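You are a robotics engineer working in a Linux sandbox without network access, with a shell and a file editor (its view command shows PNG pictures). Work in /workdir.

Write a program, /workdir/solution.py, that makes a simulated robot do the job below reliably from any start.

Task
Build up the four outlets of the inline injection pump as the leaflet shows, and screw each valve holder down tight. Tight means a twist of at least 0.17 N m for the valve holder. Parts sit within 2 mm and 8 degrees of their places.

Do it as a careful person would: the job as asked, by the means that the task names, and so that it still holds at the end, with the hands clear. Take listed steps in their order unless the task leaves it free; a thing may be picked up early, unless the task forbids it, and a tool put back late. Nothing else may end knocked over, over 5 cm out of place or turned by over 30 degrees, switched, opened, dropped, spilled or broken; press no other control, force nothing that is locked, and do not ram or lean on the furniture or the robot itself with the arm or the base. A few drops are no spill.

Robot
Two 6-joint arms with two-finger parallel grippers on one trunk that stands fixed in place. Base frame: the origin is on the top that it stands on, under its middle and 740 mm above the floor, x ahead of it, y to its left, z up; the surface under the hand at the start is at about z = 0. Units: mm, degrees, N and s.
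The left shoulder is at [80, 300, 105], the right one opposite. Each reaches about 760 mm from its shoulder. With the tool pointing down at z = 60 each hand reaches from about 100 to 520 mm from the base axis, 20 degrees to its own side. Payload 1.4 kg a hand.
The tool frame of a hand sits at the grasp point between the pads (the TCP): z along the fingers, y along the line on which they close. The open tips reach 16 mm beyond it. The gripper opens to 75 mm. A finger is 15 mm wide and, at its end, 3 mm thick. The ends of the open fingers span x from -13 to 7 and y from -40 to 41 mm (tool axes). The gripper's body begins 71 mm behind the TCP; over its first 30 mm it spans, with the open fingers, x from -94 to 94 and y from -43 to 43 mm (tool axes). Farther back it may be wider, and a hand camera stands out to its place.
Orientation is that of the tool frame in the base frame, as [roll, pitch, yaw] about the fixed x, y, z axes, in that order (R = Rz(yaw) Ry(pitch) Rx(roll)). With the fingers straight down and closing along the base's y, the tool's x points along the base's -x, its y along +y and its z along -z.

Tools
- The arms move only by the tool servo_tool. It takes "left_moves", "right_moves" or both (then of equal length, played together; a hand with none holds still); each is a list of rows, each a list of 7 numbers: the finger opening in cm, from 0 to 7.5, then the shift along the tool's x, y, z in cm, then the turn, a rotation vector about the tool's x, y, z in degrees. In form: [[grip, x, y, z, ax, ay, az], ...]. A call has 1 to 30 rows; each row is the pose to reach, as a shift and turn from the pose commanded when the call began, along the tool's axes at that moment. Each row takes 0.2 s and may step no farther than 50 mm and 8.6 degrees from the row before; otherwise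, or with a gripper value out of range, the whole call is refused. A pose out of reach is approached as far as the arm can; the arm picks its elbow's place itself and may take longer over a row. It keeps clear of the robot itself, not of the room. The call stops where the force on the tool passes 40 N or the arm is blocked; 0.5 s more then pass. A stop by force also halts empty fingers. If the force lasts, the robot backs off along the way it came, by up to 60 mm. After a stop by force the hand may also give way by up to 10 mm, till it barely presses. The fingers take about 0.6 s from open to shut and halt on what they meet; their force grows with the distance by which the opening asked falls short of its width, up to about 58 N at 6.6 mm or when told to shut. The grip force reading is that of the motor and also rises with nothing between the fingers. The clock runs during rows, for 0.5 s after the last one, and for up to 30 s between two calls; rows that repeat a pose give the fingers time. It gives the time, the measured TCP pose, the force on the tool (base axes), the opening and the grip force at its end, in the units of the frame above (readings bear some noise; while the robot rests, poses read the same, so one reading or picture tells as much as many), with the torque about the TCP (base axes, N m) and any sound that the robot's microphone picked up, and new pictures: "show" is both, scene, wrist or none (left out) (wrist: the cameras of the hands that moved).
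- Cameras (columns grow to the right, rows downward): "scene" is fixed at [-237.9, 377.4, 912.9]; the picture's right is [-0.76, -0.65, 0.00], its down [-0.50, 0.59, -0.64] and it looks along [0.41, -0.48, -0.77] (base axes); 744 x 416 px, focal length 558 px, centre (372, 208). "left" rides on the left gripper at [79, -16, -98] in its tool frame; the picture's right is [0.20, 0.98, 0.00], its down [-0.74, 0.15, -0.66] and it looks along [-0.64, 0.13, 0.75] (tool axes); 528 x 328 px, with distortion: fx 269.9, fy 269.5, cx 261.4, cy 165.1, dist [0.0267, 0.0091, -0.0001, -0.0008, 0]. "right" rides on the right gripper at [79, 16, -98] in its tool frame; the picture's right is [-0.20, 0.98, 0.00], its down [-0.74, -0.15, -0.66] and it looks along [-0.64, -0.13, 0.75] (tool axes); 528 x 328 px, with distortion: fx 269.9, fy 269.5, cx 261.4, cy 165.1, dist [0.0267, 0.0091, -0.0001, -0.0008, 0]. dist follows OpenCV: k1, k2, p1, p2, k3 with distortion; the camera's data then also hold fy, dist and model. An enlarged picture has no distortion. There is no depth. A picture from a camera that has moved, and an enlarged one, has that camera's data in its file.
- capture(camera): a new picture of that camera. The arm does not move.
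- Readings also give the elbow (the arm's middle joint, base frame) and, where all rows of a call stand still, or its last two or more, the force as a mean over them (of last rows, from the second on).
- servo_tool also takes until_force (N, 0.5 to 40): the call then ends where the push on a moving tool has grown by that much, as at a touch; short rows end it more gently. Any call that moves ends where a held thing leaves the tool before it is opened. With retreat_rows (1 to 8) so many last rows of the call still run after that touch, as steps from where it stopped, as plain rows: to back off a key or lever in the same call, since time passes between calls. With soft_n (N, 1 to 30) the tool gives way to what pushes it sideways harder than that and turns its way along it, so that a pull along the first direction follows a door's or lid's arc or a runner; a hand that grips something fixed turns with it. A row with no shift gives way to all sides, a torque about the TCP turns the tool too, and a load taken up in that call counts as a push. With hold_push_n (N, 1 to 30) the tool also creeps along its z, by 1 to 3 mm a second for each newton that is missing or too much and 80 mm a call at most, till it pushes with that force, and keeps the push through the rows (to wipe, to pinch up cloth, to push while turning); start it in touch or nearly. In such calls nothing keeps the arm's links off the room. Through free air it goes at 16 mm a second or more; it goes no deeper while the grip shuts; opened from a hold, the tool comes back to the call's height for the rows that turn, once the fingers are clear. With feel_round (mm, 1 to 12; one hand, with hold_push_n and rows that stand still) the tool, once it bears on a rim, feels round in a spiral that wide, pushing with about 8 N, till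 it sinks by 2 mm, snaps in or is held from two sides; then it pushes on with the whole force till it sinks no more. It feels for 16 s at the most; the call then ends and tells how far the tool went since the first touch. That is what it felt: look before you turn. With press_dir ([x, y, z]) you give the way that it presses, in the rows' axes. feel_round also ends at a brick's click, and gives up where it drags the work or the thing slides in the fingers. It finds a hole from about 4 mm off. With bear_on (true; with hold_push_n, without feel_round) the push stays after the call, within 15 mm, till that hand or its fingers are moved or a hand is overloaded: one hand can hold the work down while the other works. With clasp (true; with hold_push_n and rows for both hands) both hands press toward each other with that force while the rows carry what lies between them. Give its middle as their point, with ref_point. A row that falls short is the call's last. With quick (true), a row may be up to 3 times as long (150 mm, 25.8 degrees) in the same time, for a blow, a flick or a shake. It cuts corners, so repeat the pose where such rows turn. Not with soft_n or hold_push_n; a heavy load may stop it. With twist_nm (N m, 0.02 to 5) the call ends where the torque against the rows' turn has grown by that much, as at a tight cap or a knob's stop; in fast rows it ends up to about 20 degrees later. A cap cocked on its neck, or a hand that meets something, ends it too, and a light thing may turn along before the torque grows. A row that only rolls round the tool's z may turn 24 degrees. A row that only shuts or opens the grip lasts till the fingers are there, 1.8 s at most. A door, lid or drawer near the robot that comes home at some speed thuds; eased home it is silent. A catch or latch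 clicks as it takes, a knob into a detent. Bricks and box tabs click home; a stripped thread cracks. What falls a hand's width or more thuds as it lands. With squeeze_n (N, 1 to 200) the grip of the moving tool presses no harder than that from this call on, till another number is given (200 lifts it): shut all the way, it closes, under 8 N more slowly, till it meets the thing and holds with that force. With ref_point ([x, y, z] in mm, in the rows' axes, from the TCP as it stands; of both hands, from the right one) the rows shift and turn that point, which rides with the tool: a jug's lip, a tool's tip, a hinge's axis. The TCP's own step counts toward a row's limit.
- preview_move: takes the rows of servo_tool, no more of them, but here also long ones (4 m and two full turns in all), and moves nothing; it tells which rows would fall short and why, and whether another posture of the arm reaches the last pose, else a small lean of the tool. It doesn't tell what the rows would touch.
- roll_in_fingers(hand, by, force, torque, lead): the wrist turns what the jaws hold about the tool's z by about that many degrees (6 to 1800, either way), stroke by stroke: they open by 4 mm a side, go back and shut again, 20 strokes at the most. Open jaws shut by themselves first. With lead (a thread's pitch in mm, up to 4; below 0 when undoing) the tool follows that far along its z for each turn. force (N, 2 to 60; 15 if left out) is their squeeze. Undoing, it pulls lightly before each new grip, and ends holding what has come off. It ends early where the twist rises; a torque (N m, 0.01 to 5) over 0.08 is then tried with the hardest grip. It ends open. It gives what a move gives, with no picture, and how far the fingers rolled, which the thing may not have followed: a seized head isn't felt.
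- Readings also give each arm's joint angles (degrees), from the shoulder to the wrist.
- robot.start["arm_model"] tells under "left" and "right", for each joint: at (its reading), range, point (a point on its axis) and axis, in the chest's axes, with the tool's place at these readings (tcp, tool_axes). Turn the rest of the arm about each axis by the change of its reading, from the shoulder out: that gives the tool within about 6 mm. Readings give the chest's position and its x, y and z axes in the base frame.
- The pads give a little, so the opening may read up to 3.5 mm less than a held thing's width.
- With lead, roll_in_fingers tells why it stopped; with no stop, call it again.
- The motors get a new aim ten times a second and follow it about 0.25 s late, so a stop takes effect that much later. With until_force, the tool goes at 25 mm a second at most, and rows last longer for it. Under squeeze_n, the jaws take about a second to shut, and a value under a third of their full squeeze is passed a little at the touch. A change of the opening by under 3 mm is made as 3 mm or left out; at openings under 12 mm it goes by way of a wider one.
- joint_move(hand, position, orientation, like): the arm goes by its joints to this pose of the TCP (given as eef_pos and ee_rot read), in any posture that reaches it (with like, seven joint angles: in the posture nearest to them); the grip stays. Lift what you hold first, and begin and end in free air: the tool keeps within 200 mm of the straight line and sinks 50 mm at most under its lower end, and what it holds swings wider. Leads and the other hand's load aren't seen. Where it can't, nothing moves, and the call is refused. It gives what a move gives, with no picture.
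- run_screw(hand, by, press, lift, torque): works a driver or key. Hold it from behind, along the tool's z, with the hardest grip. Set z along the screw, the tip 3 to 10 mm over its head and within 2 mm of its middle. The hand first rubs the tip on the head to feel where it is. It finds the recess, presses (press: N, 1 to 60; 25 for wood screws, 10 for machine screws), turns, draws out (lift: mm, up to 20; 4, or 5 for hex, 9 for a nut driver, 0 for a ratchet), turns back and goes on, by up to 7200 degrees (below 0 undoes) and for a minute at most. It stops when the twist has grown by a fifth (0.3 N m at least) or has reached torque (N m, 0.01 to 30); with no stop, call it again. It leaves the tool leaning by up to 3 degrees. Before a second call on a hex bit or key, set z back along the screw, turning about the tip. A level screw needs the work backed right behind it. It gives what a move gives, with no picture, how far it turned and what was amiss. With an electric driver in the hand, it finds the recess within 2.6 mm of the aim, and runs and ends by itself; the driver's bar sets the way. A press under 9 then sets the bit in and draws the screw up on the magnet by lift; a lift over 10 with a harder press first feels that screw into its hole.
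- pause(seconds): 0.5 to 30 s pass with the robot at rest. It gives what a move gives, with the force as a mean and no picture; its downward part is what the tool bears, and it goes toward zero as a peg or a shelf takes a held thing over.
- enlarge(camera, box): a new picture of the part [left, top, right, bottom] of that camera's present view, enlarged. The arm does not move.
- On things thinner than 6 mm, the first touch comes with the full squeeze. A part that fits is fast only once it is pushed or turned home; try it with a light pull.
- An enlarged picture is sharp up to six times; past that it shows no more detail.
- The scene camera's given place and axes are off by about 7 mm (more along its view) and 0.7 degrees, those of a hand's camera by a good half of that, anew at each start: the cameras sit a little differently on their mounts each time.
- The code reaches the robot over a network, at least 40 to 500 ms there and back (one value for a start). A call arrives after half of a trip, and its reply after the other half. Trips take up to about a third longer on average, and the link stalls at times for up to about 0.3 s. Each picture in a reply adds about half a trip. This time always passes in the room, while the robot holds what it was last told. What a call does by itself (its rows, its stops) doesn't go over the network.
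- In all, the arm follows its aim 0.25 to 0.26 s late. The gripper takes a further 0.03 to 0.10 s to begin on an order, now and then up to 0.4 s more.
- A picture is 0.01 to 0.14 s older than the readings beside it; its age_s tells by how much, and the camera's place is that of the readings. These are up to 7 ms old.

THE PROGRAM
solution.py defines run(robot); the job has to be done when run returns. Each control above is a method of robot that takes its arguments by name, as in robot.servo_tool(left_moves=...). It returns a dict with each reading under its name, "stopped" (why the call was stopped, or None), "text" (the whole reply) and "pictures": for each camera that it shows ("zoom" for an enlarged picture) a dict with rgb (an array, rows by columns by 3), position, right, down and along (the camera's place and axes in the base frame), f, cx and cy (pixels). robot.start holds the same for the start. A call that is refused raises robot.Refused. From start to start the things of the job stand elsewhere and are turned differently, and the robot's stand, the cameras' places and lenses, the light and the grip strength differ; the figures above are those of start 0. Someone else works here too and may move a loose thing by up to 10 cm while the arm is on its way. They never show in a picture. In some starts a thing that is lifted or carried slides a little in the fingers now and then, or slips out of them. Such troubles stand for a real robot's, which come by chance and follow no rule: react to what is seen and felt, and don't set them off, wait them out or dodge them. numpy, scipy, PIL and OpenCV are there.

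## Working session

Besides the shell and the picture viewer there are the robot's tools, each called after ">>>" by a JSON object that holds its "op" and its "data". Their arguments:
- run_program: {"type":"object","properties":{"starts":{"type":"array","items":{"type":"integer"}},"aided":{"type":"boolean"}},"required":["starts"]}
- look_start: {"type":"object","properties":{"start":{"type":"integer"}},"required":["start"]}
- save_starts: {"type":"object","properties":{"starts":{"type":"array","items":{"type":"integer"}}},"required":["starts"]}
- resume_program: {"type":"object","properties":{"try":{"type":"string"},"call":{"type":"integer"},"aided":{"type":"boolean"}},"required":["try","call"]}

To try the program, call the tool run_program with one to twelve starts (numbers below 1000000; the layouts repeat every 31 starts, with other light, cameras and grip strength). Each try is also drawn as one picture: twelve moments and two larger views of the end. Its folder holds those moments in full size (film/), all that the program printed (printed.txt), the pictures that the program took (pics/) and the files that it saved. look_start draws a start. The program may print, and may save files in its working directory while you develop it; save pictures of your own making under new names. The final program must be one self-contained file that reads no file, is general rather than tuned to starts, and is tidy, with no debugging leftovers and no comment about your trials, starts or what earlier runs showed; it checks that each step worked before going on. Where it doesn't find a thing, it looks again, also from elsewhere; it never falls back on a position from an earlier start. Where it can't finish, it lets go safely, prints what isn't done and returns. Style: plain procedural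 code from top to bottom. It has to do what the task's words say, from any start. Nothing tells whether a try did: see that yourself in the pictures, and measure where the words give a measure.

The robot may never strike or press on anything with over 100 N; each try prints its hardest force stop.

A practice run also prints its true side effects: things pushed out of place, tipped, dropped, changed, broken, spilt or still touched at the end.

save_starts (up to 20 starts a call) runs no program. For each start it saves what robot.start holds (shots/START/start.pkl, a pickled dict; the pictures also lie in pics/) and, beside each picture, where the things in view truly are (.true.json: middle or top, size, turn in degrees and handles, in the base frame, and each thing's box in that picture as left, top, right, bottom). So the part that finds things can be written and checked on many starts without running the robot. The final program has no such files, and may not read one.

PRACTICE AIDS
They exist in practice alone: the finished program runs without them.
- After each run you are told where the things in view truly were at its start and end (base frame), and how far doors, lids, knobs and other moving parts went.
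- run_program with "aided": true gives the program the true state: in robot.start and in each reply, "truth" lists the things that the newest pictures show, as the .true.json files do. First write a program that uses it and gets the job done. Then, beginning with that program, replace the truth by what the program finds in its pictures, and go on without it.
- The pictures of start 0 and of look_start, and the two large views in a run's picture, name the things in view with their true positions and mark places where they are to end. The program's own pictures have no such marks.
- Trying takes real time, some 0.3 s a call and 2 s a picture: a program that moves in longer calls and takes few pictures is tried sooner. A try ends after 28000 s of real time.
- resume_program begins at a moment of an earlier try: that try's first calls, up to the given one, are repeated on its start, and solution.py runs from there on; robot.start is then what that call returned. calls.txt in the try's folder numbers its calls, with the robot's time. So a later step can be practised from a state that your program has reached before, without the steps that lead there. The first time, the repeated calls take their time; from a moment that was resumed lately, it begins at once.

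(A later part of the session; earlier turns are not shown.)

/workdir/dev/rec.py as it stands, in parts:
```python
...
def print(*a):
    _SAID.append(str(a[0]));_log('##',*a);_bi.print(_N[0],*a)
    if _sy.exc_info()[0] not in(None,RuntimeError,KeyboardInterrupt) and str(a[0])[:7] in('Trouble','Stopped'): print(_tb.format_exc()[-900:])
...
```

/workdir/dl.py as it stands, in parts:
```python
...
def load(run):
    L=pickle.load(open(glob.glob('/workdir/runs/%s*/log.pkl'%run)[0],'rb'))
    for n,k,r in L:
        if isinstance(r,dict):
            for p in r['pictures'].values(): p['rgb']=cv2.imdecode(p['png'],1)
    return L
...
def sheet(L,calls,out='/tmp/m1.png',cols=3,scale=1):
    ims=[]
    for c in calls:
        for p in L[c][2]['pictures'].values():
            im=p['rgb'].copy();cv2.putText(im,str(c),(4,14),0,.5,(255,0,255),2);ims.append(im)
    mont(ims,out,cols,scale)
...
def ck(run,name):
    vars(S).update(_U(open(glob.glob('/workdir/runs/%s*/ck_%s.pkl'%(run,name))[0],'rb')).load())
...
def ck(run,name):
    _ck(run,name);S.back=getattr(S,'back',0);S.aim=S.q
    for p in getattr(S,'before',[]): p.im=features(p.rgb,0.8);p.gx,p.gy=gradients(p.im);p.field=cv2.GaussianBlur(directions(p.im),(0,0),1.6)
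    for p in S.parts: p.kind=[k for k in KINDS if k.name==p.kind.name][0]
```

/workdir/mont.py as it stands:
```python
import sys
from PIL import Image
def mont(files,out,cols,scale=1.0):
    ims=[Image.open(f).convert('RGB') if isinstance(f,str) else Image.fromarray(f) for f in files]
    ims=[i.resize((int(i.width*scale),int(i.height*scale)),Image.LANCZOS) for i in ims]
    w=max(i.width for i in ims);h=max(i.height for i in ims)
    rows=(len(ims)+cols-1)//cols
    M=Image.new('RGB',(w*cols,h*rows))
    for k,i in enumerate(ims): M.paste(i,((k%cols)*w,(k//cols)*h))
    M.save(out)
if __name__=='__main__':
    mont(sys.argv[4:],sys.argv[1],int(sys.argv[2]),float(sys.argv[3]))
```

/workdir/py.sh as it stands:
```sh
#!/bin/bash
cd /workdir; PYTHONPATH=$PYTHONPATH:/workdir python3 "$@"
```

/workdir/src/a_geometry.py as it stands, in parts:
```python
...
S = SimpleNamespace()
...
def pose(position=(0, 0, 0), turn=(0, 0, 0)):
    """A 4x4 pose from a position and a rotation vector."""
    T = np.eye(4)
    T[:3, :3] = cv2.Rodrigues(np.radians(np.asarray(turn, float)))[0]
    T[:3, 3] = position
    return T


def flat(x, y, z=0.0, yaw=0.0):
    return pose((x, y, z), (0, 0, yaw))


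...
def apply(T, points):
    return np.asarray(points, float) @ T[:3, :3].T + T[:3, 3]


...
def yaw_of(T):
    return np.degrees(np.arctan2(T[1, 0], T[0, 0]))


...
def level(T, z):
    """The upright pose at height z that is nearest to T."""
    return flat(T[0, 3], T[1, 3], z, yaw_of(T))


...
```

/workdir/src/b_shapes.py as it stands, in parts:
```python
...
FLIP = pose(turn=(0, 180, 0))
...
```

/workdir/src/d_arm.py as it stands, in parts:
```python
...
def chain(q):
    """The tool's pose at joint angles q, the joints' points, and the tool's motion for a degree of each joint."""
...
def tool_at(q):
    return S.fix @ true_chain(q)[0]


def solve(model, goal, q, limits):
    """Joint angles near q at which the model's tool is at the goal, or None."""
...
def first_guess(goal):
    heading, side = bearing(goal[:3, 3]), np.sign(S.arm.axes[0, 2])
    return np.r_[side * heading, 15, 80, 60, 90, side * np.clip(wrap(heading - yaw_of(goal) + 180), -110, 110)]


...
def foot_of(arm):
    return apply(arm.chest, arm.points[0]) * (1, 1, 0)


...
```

View /tmp/m1.png

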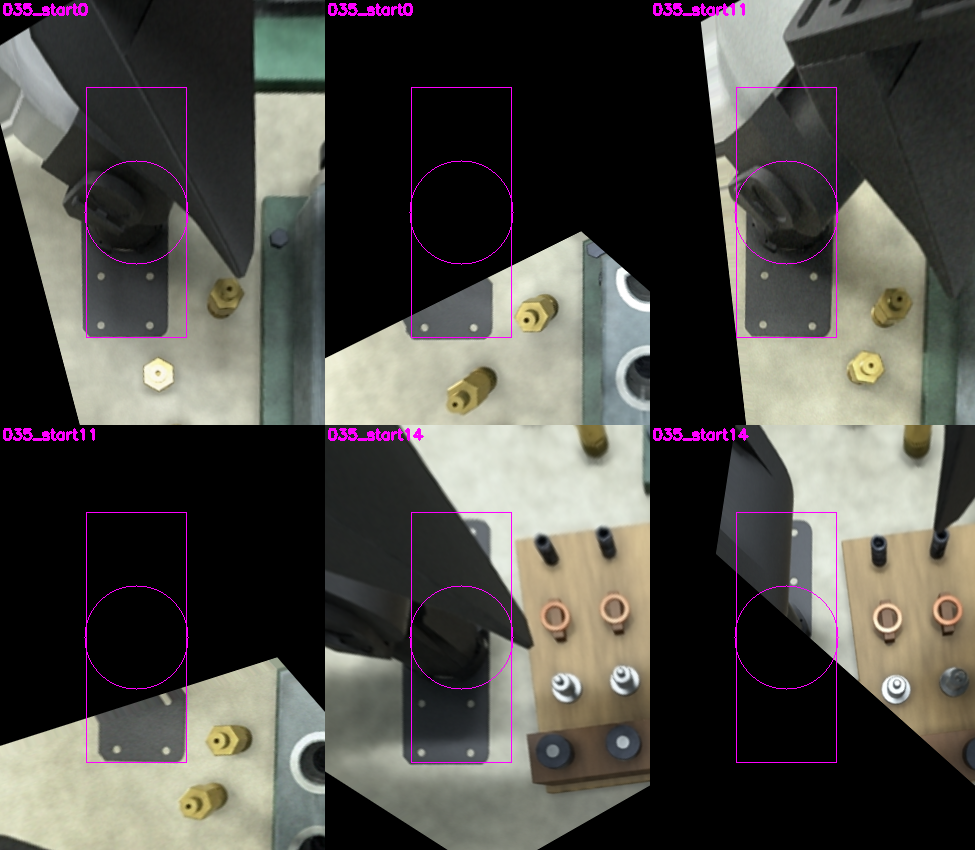

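```bash
cd /workdir && cat > /tmp/a.py <<'EOF'
from dl import *
import os
L=load('035_start14')
for c in range(921,929): print(c,L[c][0],L[c][2].get('right_width'),L[c][2].get('right_grip_force'),L[c][2].get('right_force'),L[c][2].get('right_eef_pos'),L[c][2].get('right_joint angles'),[l for l in L[c][2]['text'].split('\n') if 'right hand' in l])
print(L[928][1])
sheet(L,range(919,929),cols=3)
TR={0:((225,-190),(178,67,-75)),11:((225,-190),(298,89,-98)),8:((275,-540),(356,-264,-81)),9:((275,-540),(342,-265,-89)),10:((275,-540),(339,-262,-85)),12:((275,-540),(332,-284,-110)),13:((275,-540),(304,-286,-101)),14:((275,-540),(228,-288,-98))}
for s,(p,b) in TR.items():
    run='035_start%d'%s
    cks=sorted(int(os.path.basename(f)[3:-4]) for f in glob.glob('runs/%s/ck_[0-9]*.pkl'%run))
    ck(run,cks[-1]);S.fix=np.eye(4)
    E=flat(*p,0,-90)@inv(level(S.pump.pose,0))
    q0=S.arm.zero
    out=[]
    for goal in (chain(q0)[0],pose((300,-300,60))@FLIP,pose((300,-150,100))@FLIP):
        q=solve(chain,goal,first_guess(goal),S.arm.limits);out.append((apply(E,tool_at(q)[:3,3])-goal[:3,3]).round())
    print(s,S.cal[:6].round(1),'axis in true frame',apply(E,foot_of(S.arm)).round(),'yaw',round(yaw_of(E),1),'board err',(apply(E,S.board.pose[:3,3])[:2]-b[:2]).round(),'tcp err',*out,'spotted',S.pump.spotted[:2,3].round(),round(yaw_of(S.pump.spotted)),S.board.spotted[:2,3].round(),round(yaw_of(S.board.spotted)))
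EOF
./py.sh /tmp/a.py
```

```text
921 servo_tool 29.6 0.1 [0.1, -1.6, 0.3] [153.3, -316.4, 41.0] [-27.8, -21.1, 0.0, 143.3, 65.7, 84.9, 18.9] []
922 servo_tool 29.6 0.0 [-0.1, 0.2, -0.1] [154.0, -316.4, 35.2] [-27.9, -20.3, 0.0, 144.3, 64.0, 84.8, 19.2] []
923 capture None None None None None []
924 enlarge None None None None None []
925 servo_tool 29.6 0.0 [0.3, 0.8, -0.2] [153.8, -316.5, 35.6] [-27.5, -20.2, 0.0, 144.1, 64.1, 84.8, 17.9] []
926 capture None None None None None []
927 enlarge None None None None None []
928 servo_tool 15.5 0.0 [0.3, 0.3, 0.8] [152.1, -316.2, 36.3] [-27.5, -20.2, 0.0, 144.1, 64.6, 85.0, 17.9] []
{'right_moves': [[1.5, 0.0, 0.0, 0.0, 1.5999159259654168e-15, -3.013811092641223e-16, -3.3719208636883645e-15], [1.5, 0.0, 0.0, 0.0, 1.5999159259654168e-15, -3.013811092641223e-16, -3.3719208636883645e-15], [1.5, 0.0, 0.0, 0.0, 1.5999159259654168e-15, -3.013811092641223e-16, -3.3719208636883645e-15]], 'squeeze_n': 35, 'show': 'wrist'}
0 [-1.1  0.1 -0.4  3.3 -1.8  2.2] axis in true frame [  76. -304.    0.] yaw 0.6 board err [0. 0.] tcp err [0. 0. 2.] [0. 1. 2.] [ 1. -7.  1.] spotted [ 210. -195.] -88 [164.  61.] -75
11 [13.3  0.  -0.5 -0.2  0.7 -2.1] axis in true frame [  59. -299.    0.] yaw -13.1 board err [ 1. -8.] tcp err [-1. -1.  2.] [ 0. -2.  2.] [ 0. -1.  1.] spotted [ 210. -183.] -91 [286.  87.] -99
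8 [ 0.8 -0.1  0.1  0.9  2.5  0.8] axis in true frame [  66. -298.    0.] yaw -0.2 board err [-0. -0.] tcp err [-0. -0.  2.] [-0. -1.  2.] [ 2. -3.  0.] spotted [ 270. -539.] -90 [ 352. -260.] -81
9 [-14.4   0.1   0.1  -1.5  -1.3   1. ] axis in true frame [  57. -302.    0.] yaw 14.1 board err [-0.  0.] tcp err [-0.  1.  2.] [-0.  1.  2.] [-2.  2.  2.] spotted [ 281. -532.] 89 [ 350. -261.] -89
10 [-0.   0.3  0.1 -1.3  0.3  1.3] axis in true frame [  58. -300.    0.] yaw 0.2 board err [-1.  1.] tcp err [0. 0. 1.] [0. 0. 1.] [-0.  2.  1.] spotted [ 272. -538.] -90 [ 336. -259.] -85
12 [-0.6  0.2 -0.5  1.2  0.   1.4] axis in true frame [  65. -301.    0.] yaw 0.6 board err [0. 1.] tcp err [-0.  0.  2.] [0. 0. 2.] [ 0. -2.  1.] spotted [ 285. -554.] -90 [ 343. -303.] -109
13 [-1.9  0.6 -0.3  2.8 -1.6  4.7] axis in true frame [  76. -304.    0.] yaw 1.4 board err [1. 1.] tcp err [1. 1. 2.] [1. 2. 2.] [ 2. -5.  1.] spotted [ 275. -557.] -90 [ 302. -307.] -101
14 [ 0.6  0.2 -1.4  3.5  0.5  2.8] axis in true frame [  77. -301.    0.] yaw -0.4 board err [-0.  0.] tcp err [1. 0. 2.] [ 1. -0.  2.] [ 3. -7.  1.] spotted [ 280. -549.] -89 [ 233. -298.] -97
```

View /tmp/m1.png

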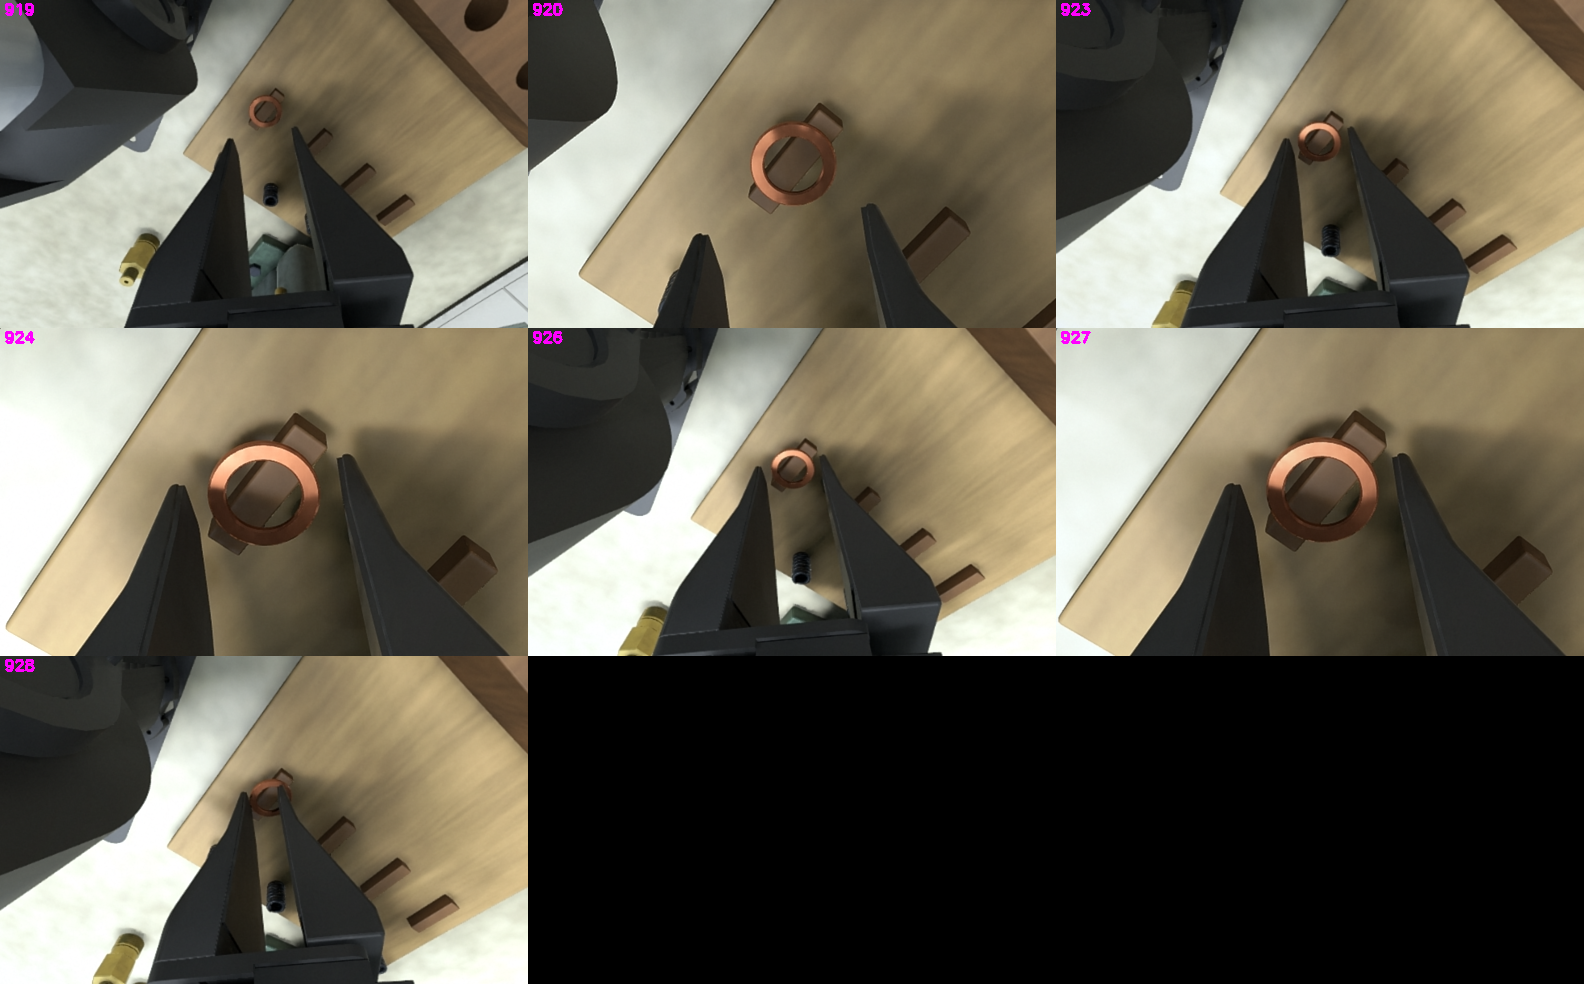

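```bash
cd /workdir && sed -n '1,400p' runs/035_start11/detail.txt | awk '$1>=195 && $1<=470' | grep -v " ck$\|foot \[" | cut -c1-170 | head -120
```

```text
 215     sits [-0.1  0.4  1.9 -0.6 -0.5 -0. ] 0.62 132
 215   SITS pump barrel 0 clock 494.8
 215 PLAN delivery valve bore 3 (223.5 116.6 11.9 lean 0 head -97) ('tilt', 0, 'yaw', -140, 14) cpu 0.6
 219     watch [-0.1  0.2  0.   0.  -0.   0. ] 0.05 442 err [  1.7  -1.  -54.    2.2  -1.1  -0.3]
 219 ## Trouble: a delivery valve is not where it was.
 219 RECOVER [225. 117.  73.]
 221   examine [228. 123.  23.]
 229     identify delivery valve (240.3 142.4 10.9 lean 0 head -0) 0.78 cpu 1.5
 229 ## examined [228. 123.  23.] ('delivery valve', '(240.3 142.4 10.9 lean 0 head -0)', None)
 229 PLAN delivery valve bore 3 (268.2 111.4 11.9 lean 0 head -97) ('tilt', 0, 'yaw', -130, 14) cpu 0.6
 232     watch [ 0.  -0.  -0.  -0.1  0.1 -0.2] 0.8 442 err [ -0.6   1.4 -49.2   2.5  -0.7  -0.6]
 238     watch [ 0.   0.  -0.   0.  -0.1  2.8] 0.76 364 err [ 0.6  0.2 -1.2 -0.  -0.   0.2]
 243     watch [ 0.   0.  -0.   0.  -0.  -0.5] 0.74 350 err [ 0.3  0.4  0.5 -0.2  0.1 -0.1]
 245     watch [ 0.1  0.3 -0.   0.2  0.1  0. ] 0.7 238 err [ 0.5  0.3  0.3 -0.3 -0.2 -0.5]
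 246   taken [ 0.6 -0.2  0.3 -0.4  0.  -0.5] 12.6
 261     sits [-0.2 -0.3 -0.8 -0.3 -0.1 -0. ] 0.89 308
 261   SITS delivery valve 3 clock 579.1
 261 PLAN delivery valve bore 2 (238.9 143.1 10.8 lean 0 head 0) ('tilt', 20, 'yaw', 80, 14) cpu 2.3
 265     watch [ 0.   0.1  0.   0.   0.  -5.1] 0.69 362 err [-15.8   0.8 -45.3   0.1  -0.1  -0.1]
 273     watch [ 0.   0.1 -0.  -0.1 -0.2  0.4] 0.61 306 err [ 2.5 -0.5 -1.2  0.   1.1  0.1]
 278     watch [ 0.   0.8 -0.  -0.  -0.1  0.3] 0.62 306 err [ 1.5 -0.6 -0.6  0.1 -0.2 -0.2]
 283     watch [ 0.   0.2 -0.  -0.  -0.   0.1] 0.64 308 err [ 1.7 -0.9 -1.1  0.  -0.2 -0.4]
 288     watch [-0.  0. -0. -0. -0.  0.] 0.62 308 err [ 1.9 -0.8 -1.3 -0.1 -0.  -0. ]
 292     watch [-0.   0.1 -0.   0.   0.1 -0. ] 0.63 310 err [ 1.6 -0.8 -1.2  0.  -0.  -0.2]
 294     watch [ 0.1  0.1  0.   0.   0.1 -0. ] 0.6 220 err [ 1.3  0.1 -1.3 -0.5 -0.3 -0.8]
 295   taken [ 1.7 -0.1 -0.8 -0.1  0.2 -1. ] 12.6
 295 ## Trouble: there is no free way.
 295 RECOVER [239. 155.  33.]
 312     sits [ 0.  -0.4 -1.1 -0.3 -0.1 -0. ] 0.87 306
 312   SITS delivery valve 2 clock 664.9
 312 PLAN delivery valve bore 1 (309.8 108.2 11.8 lean 0 head -96) ('tilt', 0, 'yaw', -110, 14) cpu 0.6
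 316      locate parts board 0 [ 0.1 -0.3 -0.4 -0.  -0.   0.1] 0.07 1693
 316      locate parts board 4 [-2.7 -0.5  1.9 -0.3  1.4 -0.8] 0.83 1821
 316     watch [-0.   0.1 -0.   0.   0.3 -0.1] 0.81 444 err [  3.2   8.  -50.    2.3  -0.1  -2.9]
 321     watch [ 0.   0.1 -0.   0.  -0.1  0.6] 0.74 366 err [-0.6 -0.1  0.4  0.1  0.1  0.1]
 323     watch [ 0.1  0.2 -0.   0.1 -0.  -0.2] 0.7 256 err [-0.5  0.   0.4 -0.   0.1  0.8]
 324   taken [-0.5 -0.1  0.4 -0.1 -0.1  0.5] 12.6
 339     sits [ 0.7 -0.4 -0.9  0.1 -0.1  0. ] 0.77 282
 339   SITS delivery valve 1 clock 713.3
 339 PLAN delivery valve bore 0 (347.2 108.7 11.9 lean 0 head -95) ('tilt', 0, 'yaw', -90, 14) cpu 1.0
 343      locate parts board 0 [-0.3 -0.3  0.3 -0.   0.1  0.1] 0.17 1592
 343      locate parts board 4 [-1.3 -0.5  0.3  0.2  0.3 -0.3] 0.84 1562
 343     watch [ 0.   0.   0.  -0.2  0.4 -0. ] 0.82 442 err [  1.    6.9 -51.5   2.4   1.3  -2.8]
 349     watch [-0.   0.  -0.   0.  -0.2  3.9] 0.74 374 err [ 0.3 -0.8 -0.4  0.3 -0.2  0.1]
 351     watch [-0.1 -0.1 -0.   0.1  0.1 -0.4] 0.71 246 err [ 0.2 -0.3  0.2  0.4 -0.5  4.1]
 352   taken [ 0.1 -0.   0.2  0.3  0.4  3.6] 12.6
 367     sits [ 0.5  0.3 -0.6 -0.1  0.   0. ] 0.73 296
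 367   SITS delivery valve 0 clock 767.6
 367 PLAN copper washer bore 3 (201.6 71.5 19.9 lean 0 head -94) ('tilt', 0, 'yaw', 170, 22) cpu 0.3
 370      locate parts board 0 [-0.1 -0.6  0.3 -0.4  0.  -0. ] 0.01 1302
 370      locate parts board 4 [-4.9  2.7  4.   2.3  2.8  1.6] 0.85 1441
 370     watch [ 0.1  0.  -0.  -0.2  0.  -0. ] 0.88 218 err [  9.6  -6.3 -52.3   0.1  -0.2  -2.6]
 375      locate parts board 0 [ 0.2 -2.  -0.3 -0.2 -0.3  0.2] 0.82 1080
 375     watch [ 0.2  0.  -0.  -0.2  0.   0.1] 0.85 218 err [-0.7  2.3  0.2  0.2  0.3  0. ]
 379     watch [-0.  -0.  -0.  -0.2  0.   2.5] 0.85 214 err [-0.1 -0.6  0.2 -0.3 -0.4  0.1]
 381     watch [-0.  -0.  -0.  -0.  -0.   0.3] 0.82 154 err [ 0.1 -0.6  0.1 -0.3 -0.6  2.6]
 382   taken [-0.2 -0.   0.1 -0.3  0.7  2.9] 20.7
 410     washer height 0.0
 410   SITS copper washer 3 clock 829.9
 410 PLAN copper washer bore 2 (240.1 71.4 19.9 lean 0 head -93) ('tilt', 0, 'yaw', 160, 22) cpu 0.4
 413      locate parts board 0 [-0.2 -0.1  0.  -0.   0.2 -0.1] 0.04 1151
 413      locate parts board 4 [-3.1  2.6  2.7  2.4  2.3  1.9] 0.85 1221
 413     watch [-0.   0.  -0.  -0.1  0.   0. ] 0.88 218 err [  7.3  -7.8 -50.4   0.5   0.1  -2.6]
 418     watch [-0.   0.  -0.  -0.1  0.   0. ] 0.85 216 err [-0.9  0.8  0.2 -0.3  0.   0. ]
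 422     watch [ 0.   0.  -0.  -0.2  0.   0.5] 0.86 216 err [-0.  -0.5 -0.3 -0.   0.   0.1]
 424     watch [-0.2 -0.  -0.  -0.   0.1 -0.4] 0.81 154 err [ 0.9 -0.4  0.8 -0.1  0.1  0.7]
 425   taken [ 0.8 -0.   0.8 -0.  -0.   0.3] 21.0
 452     washer height 0.0
 452   SITS copper washer 2 clock 891.1
 452 PLAN copper washer bore 1 (277.9 73.1 19.9 lean 0 head -92) ('tilt', 0, 'yaw', 170, 22) cpu 0.4
 455      locate parts board 0 [-0.6  0.3  0.3 -0.   0.2  0.1] 0.08 898
 455      locate parts board 4 [-3.5  1.3  2.2  2.2  1.6  1.5] 0.87 995
 455     watch [ 0.   0.1 -0.  -0.1  0.   0.1] 0.89 218 err [  7.2  -3.5 -51.6   0.8  -2.1  -2.4]
 460     watch [ 0.   0.1 -0.  -0.2  0.   0.2] 0.86 214 err [-1.6  0.2 -0.5 -0.2 -0.3  0.1]
 465     watch [ 0.   0.  -0.  -0.1 -0.   0.3] 0.85 214 err [-0.4 -1.3  0.3 -0.1 -0.1 -0.1]
 469     watch [ 0.  0. -0. -0.  0.  0.] 0.86 216 err [-0.   1.1  1.3  0.1 -0.1 -0.1]
```

```bash
cd /workdir && cat runs/035_start14/detail.txt | awk '$1>=575 && $1<=745' | grep -v " ck$\|foot \[" | cut -c1-170; cat > /tmp/a.py <<'EOF'
from dl import *
L=load('035_start14')
sheet(L,[c for c in list(range(586,611))+list(range(712,734)) if 'zoom' in L[c][2]['pictures'] or L[c][0]=='servo_tool' and L[c][2]['pictures']],cols=5,scale=.6)
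for c in list(range(594,606))+list(range(717,728)): r=L[c][2];print(c,L[c][0],r.get('right_eef_pos'),r.get('right_ee_rot'),r.get('right_width'),r.get('right_force'))
EOF
./py.sh /tmp/a.py
```

```text
 576     sits [ 0.  -0.4 -0.9 -0.1  0.1  0. ] 0.9 312
 576   SITS delivery valve 1 clock 1216.0
 576 PLAN delivery valve bore 0 (82.3 -604.5 11.6 lean 109 head -92) None cpu 0.4
 581 PLAN delivery valve bore - (82.3 -604.5 11.6 lean 109 head -92) ('tilt', 85, 'yaw', 0, 22) cpu 2.0
 584     watch [-0.1 -0.4  0.1 -0.1  0.  -0.3] 0.42 286 err [ 28.3  -0.1 -57.6  -0.8  -8.1  -0. ]
 589     watch [-0.4 -0.5  0.6 -0.   0.  -0.4] 0.55 282 err [-0.3  0.5  0.5  0.  -0.1 -0.1]
 593     watch [ 0.1  0.   0.5  0.  -0.   0.5] 0.55 282 err [-0.5  0.1 -0.3 -0.  -0.1  0.1]
 595     watch [-0.1  0.8 -0.4 -0.2  0.   0.8] 0.49 204 err [ 0.2  0.1  0.2 -0.2  0.   0.4]
 596   taken [ 0.5 -0.3 -0.5 -1.2 -0.2 -0.4] 20.7
 596 ## set aside delivery valve 85
 603   examine [  50. -540.    8.]
 610     identify delivery valve (51.5 -526.9 11.8 lean 109 head -91) 0.49 cpu 1.3
 610 ## examined [  50. -540.    8.] ('delivery valve', '(51.5 -526.9 11.8 lean 109 head -91)', None)
 610 PLAN delivery valve bore 0 (51.5 -526.9 11.8 lean 109 head -91) None cpu 0.3
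 628 PLAN delivery valve bore - (51.5 -526.9 11.8 lean 109 head -91) ('tilt', 85, 'yaw', 0, 22) cpu 2.0
 631     watch [ 0.3 -0.3 -0.6 -0.1  0.   0.4] 0.46 288 err [ 25.9   0.  -57.3  -0.   -0.   -0.2]
 635     watch [-0.3 -0.3  1.3 -0.3  0.  -1.2] 0.6 282 err [ 0.7  0.   0.1  0.   0.  -0.1]
 639     watch [ 0.3  0.7  0.9 -0.1  0.   0.3] 0.59 282 err [0.1 0.1 0.5 0.2 0.  0. ]
 641     watch [ 0.1  0.2  0.2 -0.3  0.   0.5] 0.53 202 err [-0.9  0.   1.   0.1  0.1  0.3]
 642   taken [-1.2 -0.1 -1.1 -0.8 -0.4 -0.1] 20.7
 642 ## set aside delivery valve 85
 649   examine [  50. -540.    8.]
 656     identify delivery valve (49.7 -528.4 12.2 lean 109 head -91) 0.51 cpu 1.4
 656 ## examined [  50. -540.    8.] ('delivery valve', '(49.7 -528.4 12.2 lean 109 head -91)', None)
 656 PLAN delivery valve bore 0 (49.7 -528.4 12.2 lean 109 head -91) None cpu 0.4
 674 PLAN delivery valve bore - (49.7 -528.4 12.2 lean 109 head -91) ('tilt', 85, 'yaw', 0, 22) cpu 2.5
 677     watch [ 0.3 -0.2 -0.7 -0.  -0.   1.6] 0.49 288 err [ 25.5  -0.3 -56.8  -0.    0.   -0. ]
 681     watch [-0.3  0.3  1.  -0.2 -0.  -1.2] 0.57 282 err [ 0.2 -0.6 -0.3  0.1 -0.1 -0. ]
 683     watch [ 0.1 -0.   0.4 -0.3  0.   0.9] 0.52 202 err [-0.5 -0.6  0.6  0.5  0.1 -1. ]
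 684   taken [-1.  -0.  -0.5  0.2 -0.4  0.1] 21.8
 684 ## set aside delivery valve 85
 687    [stopped: stopped in row 1 (right hand): the held thing left the tool; the commanded pose is now the measured one]
 687 ## Trouble: a delivery valve has slipped out of the fingers.
 687 RECOVER [  49. -531.   20.]
 689   examine [  49. -531.    5.]
 695     identify delivery valve (41.1 -524.9 11.9 lean 109 head -75) 0.51 cpu 1.5
 695 ## examined [  49. -531.    5.] ('delivery valve', '(41.1 -524.9 11.9 lean 109 head -75)', None)
 695 PLAN delivery valve bore 0 (41.1 -524.9 11.9 lean 109 head -75) None cpu 0.3
 706 PLAN delivery valve bore - (41.1 -524.9 11.9 lean 109 head -75) ('tilt', 72, 'yaw', 0, 22) cpu 1.0
 709     watch [-0.1 -0.6 -1.  -0.1 -0.  -0.3] 0.47 296 err [ 40.4   0.3 -49.4   2.6 -10.2  -0. ]
 715     watch [-0.3 -0.5 -0.   0.2  0.  -0.1] 0.55 296 err [-0.5  0.1  0.1 -0.2  0.1  0. ]
 717     watch [-0.2  0.3  0.5 -0.1 -0.  -0.7] 0.54 214 err [-0.6  0.6 -0.  -0.2 -0.2  0. ]
 718   taken [-0.5 -0.  -1.1  0.6  0.1  0.1] 20.7
 718 ## set aside delivery valve 72
 725   examine [  50. -540.   15.]
 733     identify delivery valve (47.1 -536.7 -0.2 lean 0 head 0) 0.8 cpu 1.5
 733 ## examined [  50. -540.   15.] ('delivery valve', '(47.1 -536.7 -0.2 lean 0 head 0)', None)
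 734 PLAN delivery valve bore 0 (47.1 -536.7 -0.2 lean 0 head 0) ('tilt', 0, 'yaw', -100, 14) cpu 0.6
 737     watch [-0.6 -0.7 -1.1 -0.2  0.1 -6.9] 0.72 444 err [  0.9  -0.1 -62.8   0.1   0.1   0.1]
 741     watch [-0.6 -0.4  0.6 -0.2 -0.2  0.1] 0.62 338 err [ 0.   0.2  0.1 -0.1 -0.  -0.2]
 743     watch [-0.2  0.1  0.2 -0.1 -0.1  0.1] 0.61 234 err [ 0.5  0.6  0.7  0.1  0.1 -0. ]
 744   taken [ 0.5 -0.2  0.9  0.2 -0.2  0.1] 12.8
594 servo_tool [79.3, -625.5, 21.3] [178.4, -20.3, 89.8] 20.7 [-1.0, 0.5, -0.8]
595 enlarge None None None None
596 servo_tool [79.3, -625.6, 33.9] [178.4, -20.2, 89.7] 20.7 [0.3, -0.2, -0.3]
597 preview_move None None None None
598 preview_move None None None None
599 servo_tool [47.1, -547.9, 34.5] [178.7, -20.8, 91.1] 20.7 [-0.6, -1.0, 0.2]
600 enlarge None None None None
601 servo_tool [46.9, -548.9, 21.9] [178.7, -20.6, 91.1] 20.7 [0.3, 0.4, 0.2]
602 servo_tool [47.0, -548.7, 21.8] [178.7, -20.6, 91.2] 30.8 [0.1, 0.2, 0.3]
603 servo_tool [47.7, -549.3, 52.2] [178.7, -20.6, 91.2] 30.8 [-1.1, 0.5, -0.7]
604 preview_move None None None None
605 servo_tool [8.1, -553.4, 185.2] [139.5, -5.2, -12.1] 75.0 [1.2, 0.3, -1.3]
717 enlarge None None None None
718 servo_tool [41.8, -547.4, 26.9] [178.8, -33.8, 106.7] 20.7 [0.3, -0.1, -0.1]
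719 preview_move None None None None
720 preview_move None None None None
721 servo_tool [31.3, -546.1, 41.0] [-170.8, 45.3, 143.4] 20.7 [-0.3, -0.1, 0.5]
722 enlarge None None None None
723 servo_tool [33.5, -547.3, 28.0] [-170.7, 45.4, 143.7] 20.7 [0.1, 0.8, -0.7]
724 servo_tool [34.4, -546.1, 27.7] [-171.4, 45.5, 143.2] 30.6 [0.8, 2.1, 1.0]
725 servo_tool [35.5, -548.0, 60.4] [-170.4, 45.7, 144.1] 30.8 [0.0, 0.5, -1.3]
726 preview_move None None None None
727 servo_tool [8.4, -553.2, 191.8] [139.5, -5.2, -11.9] 75.0 [0.2, 0.1, 0.4]
```

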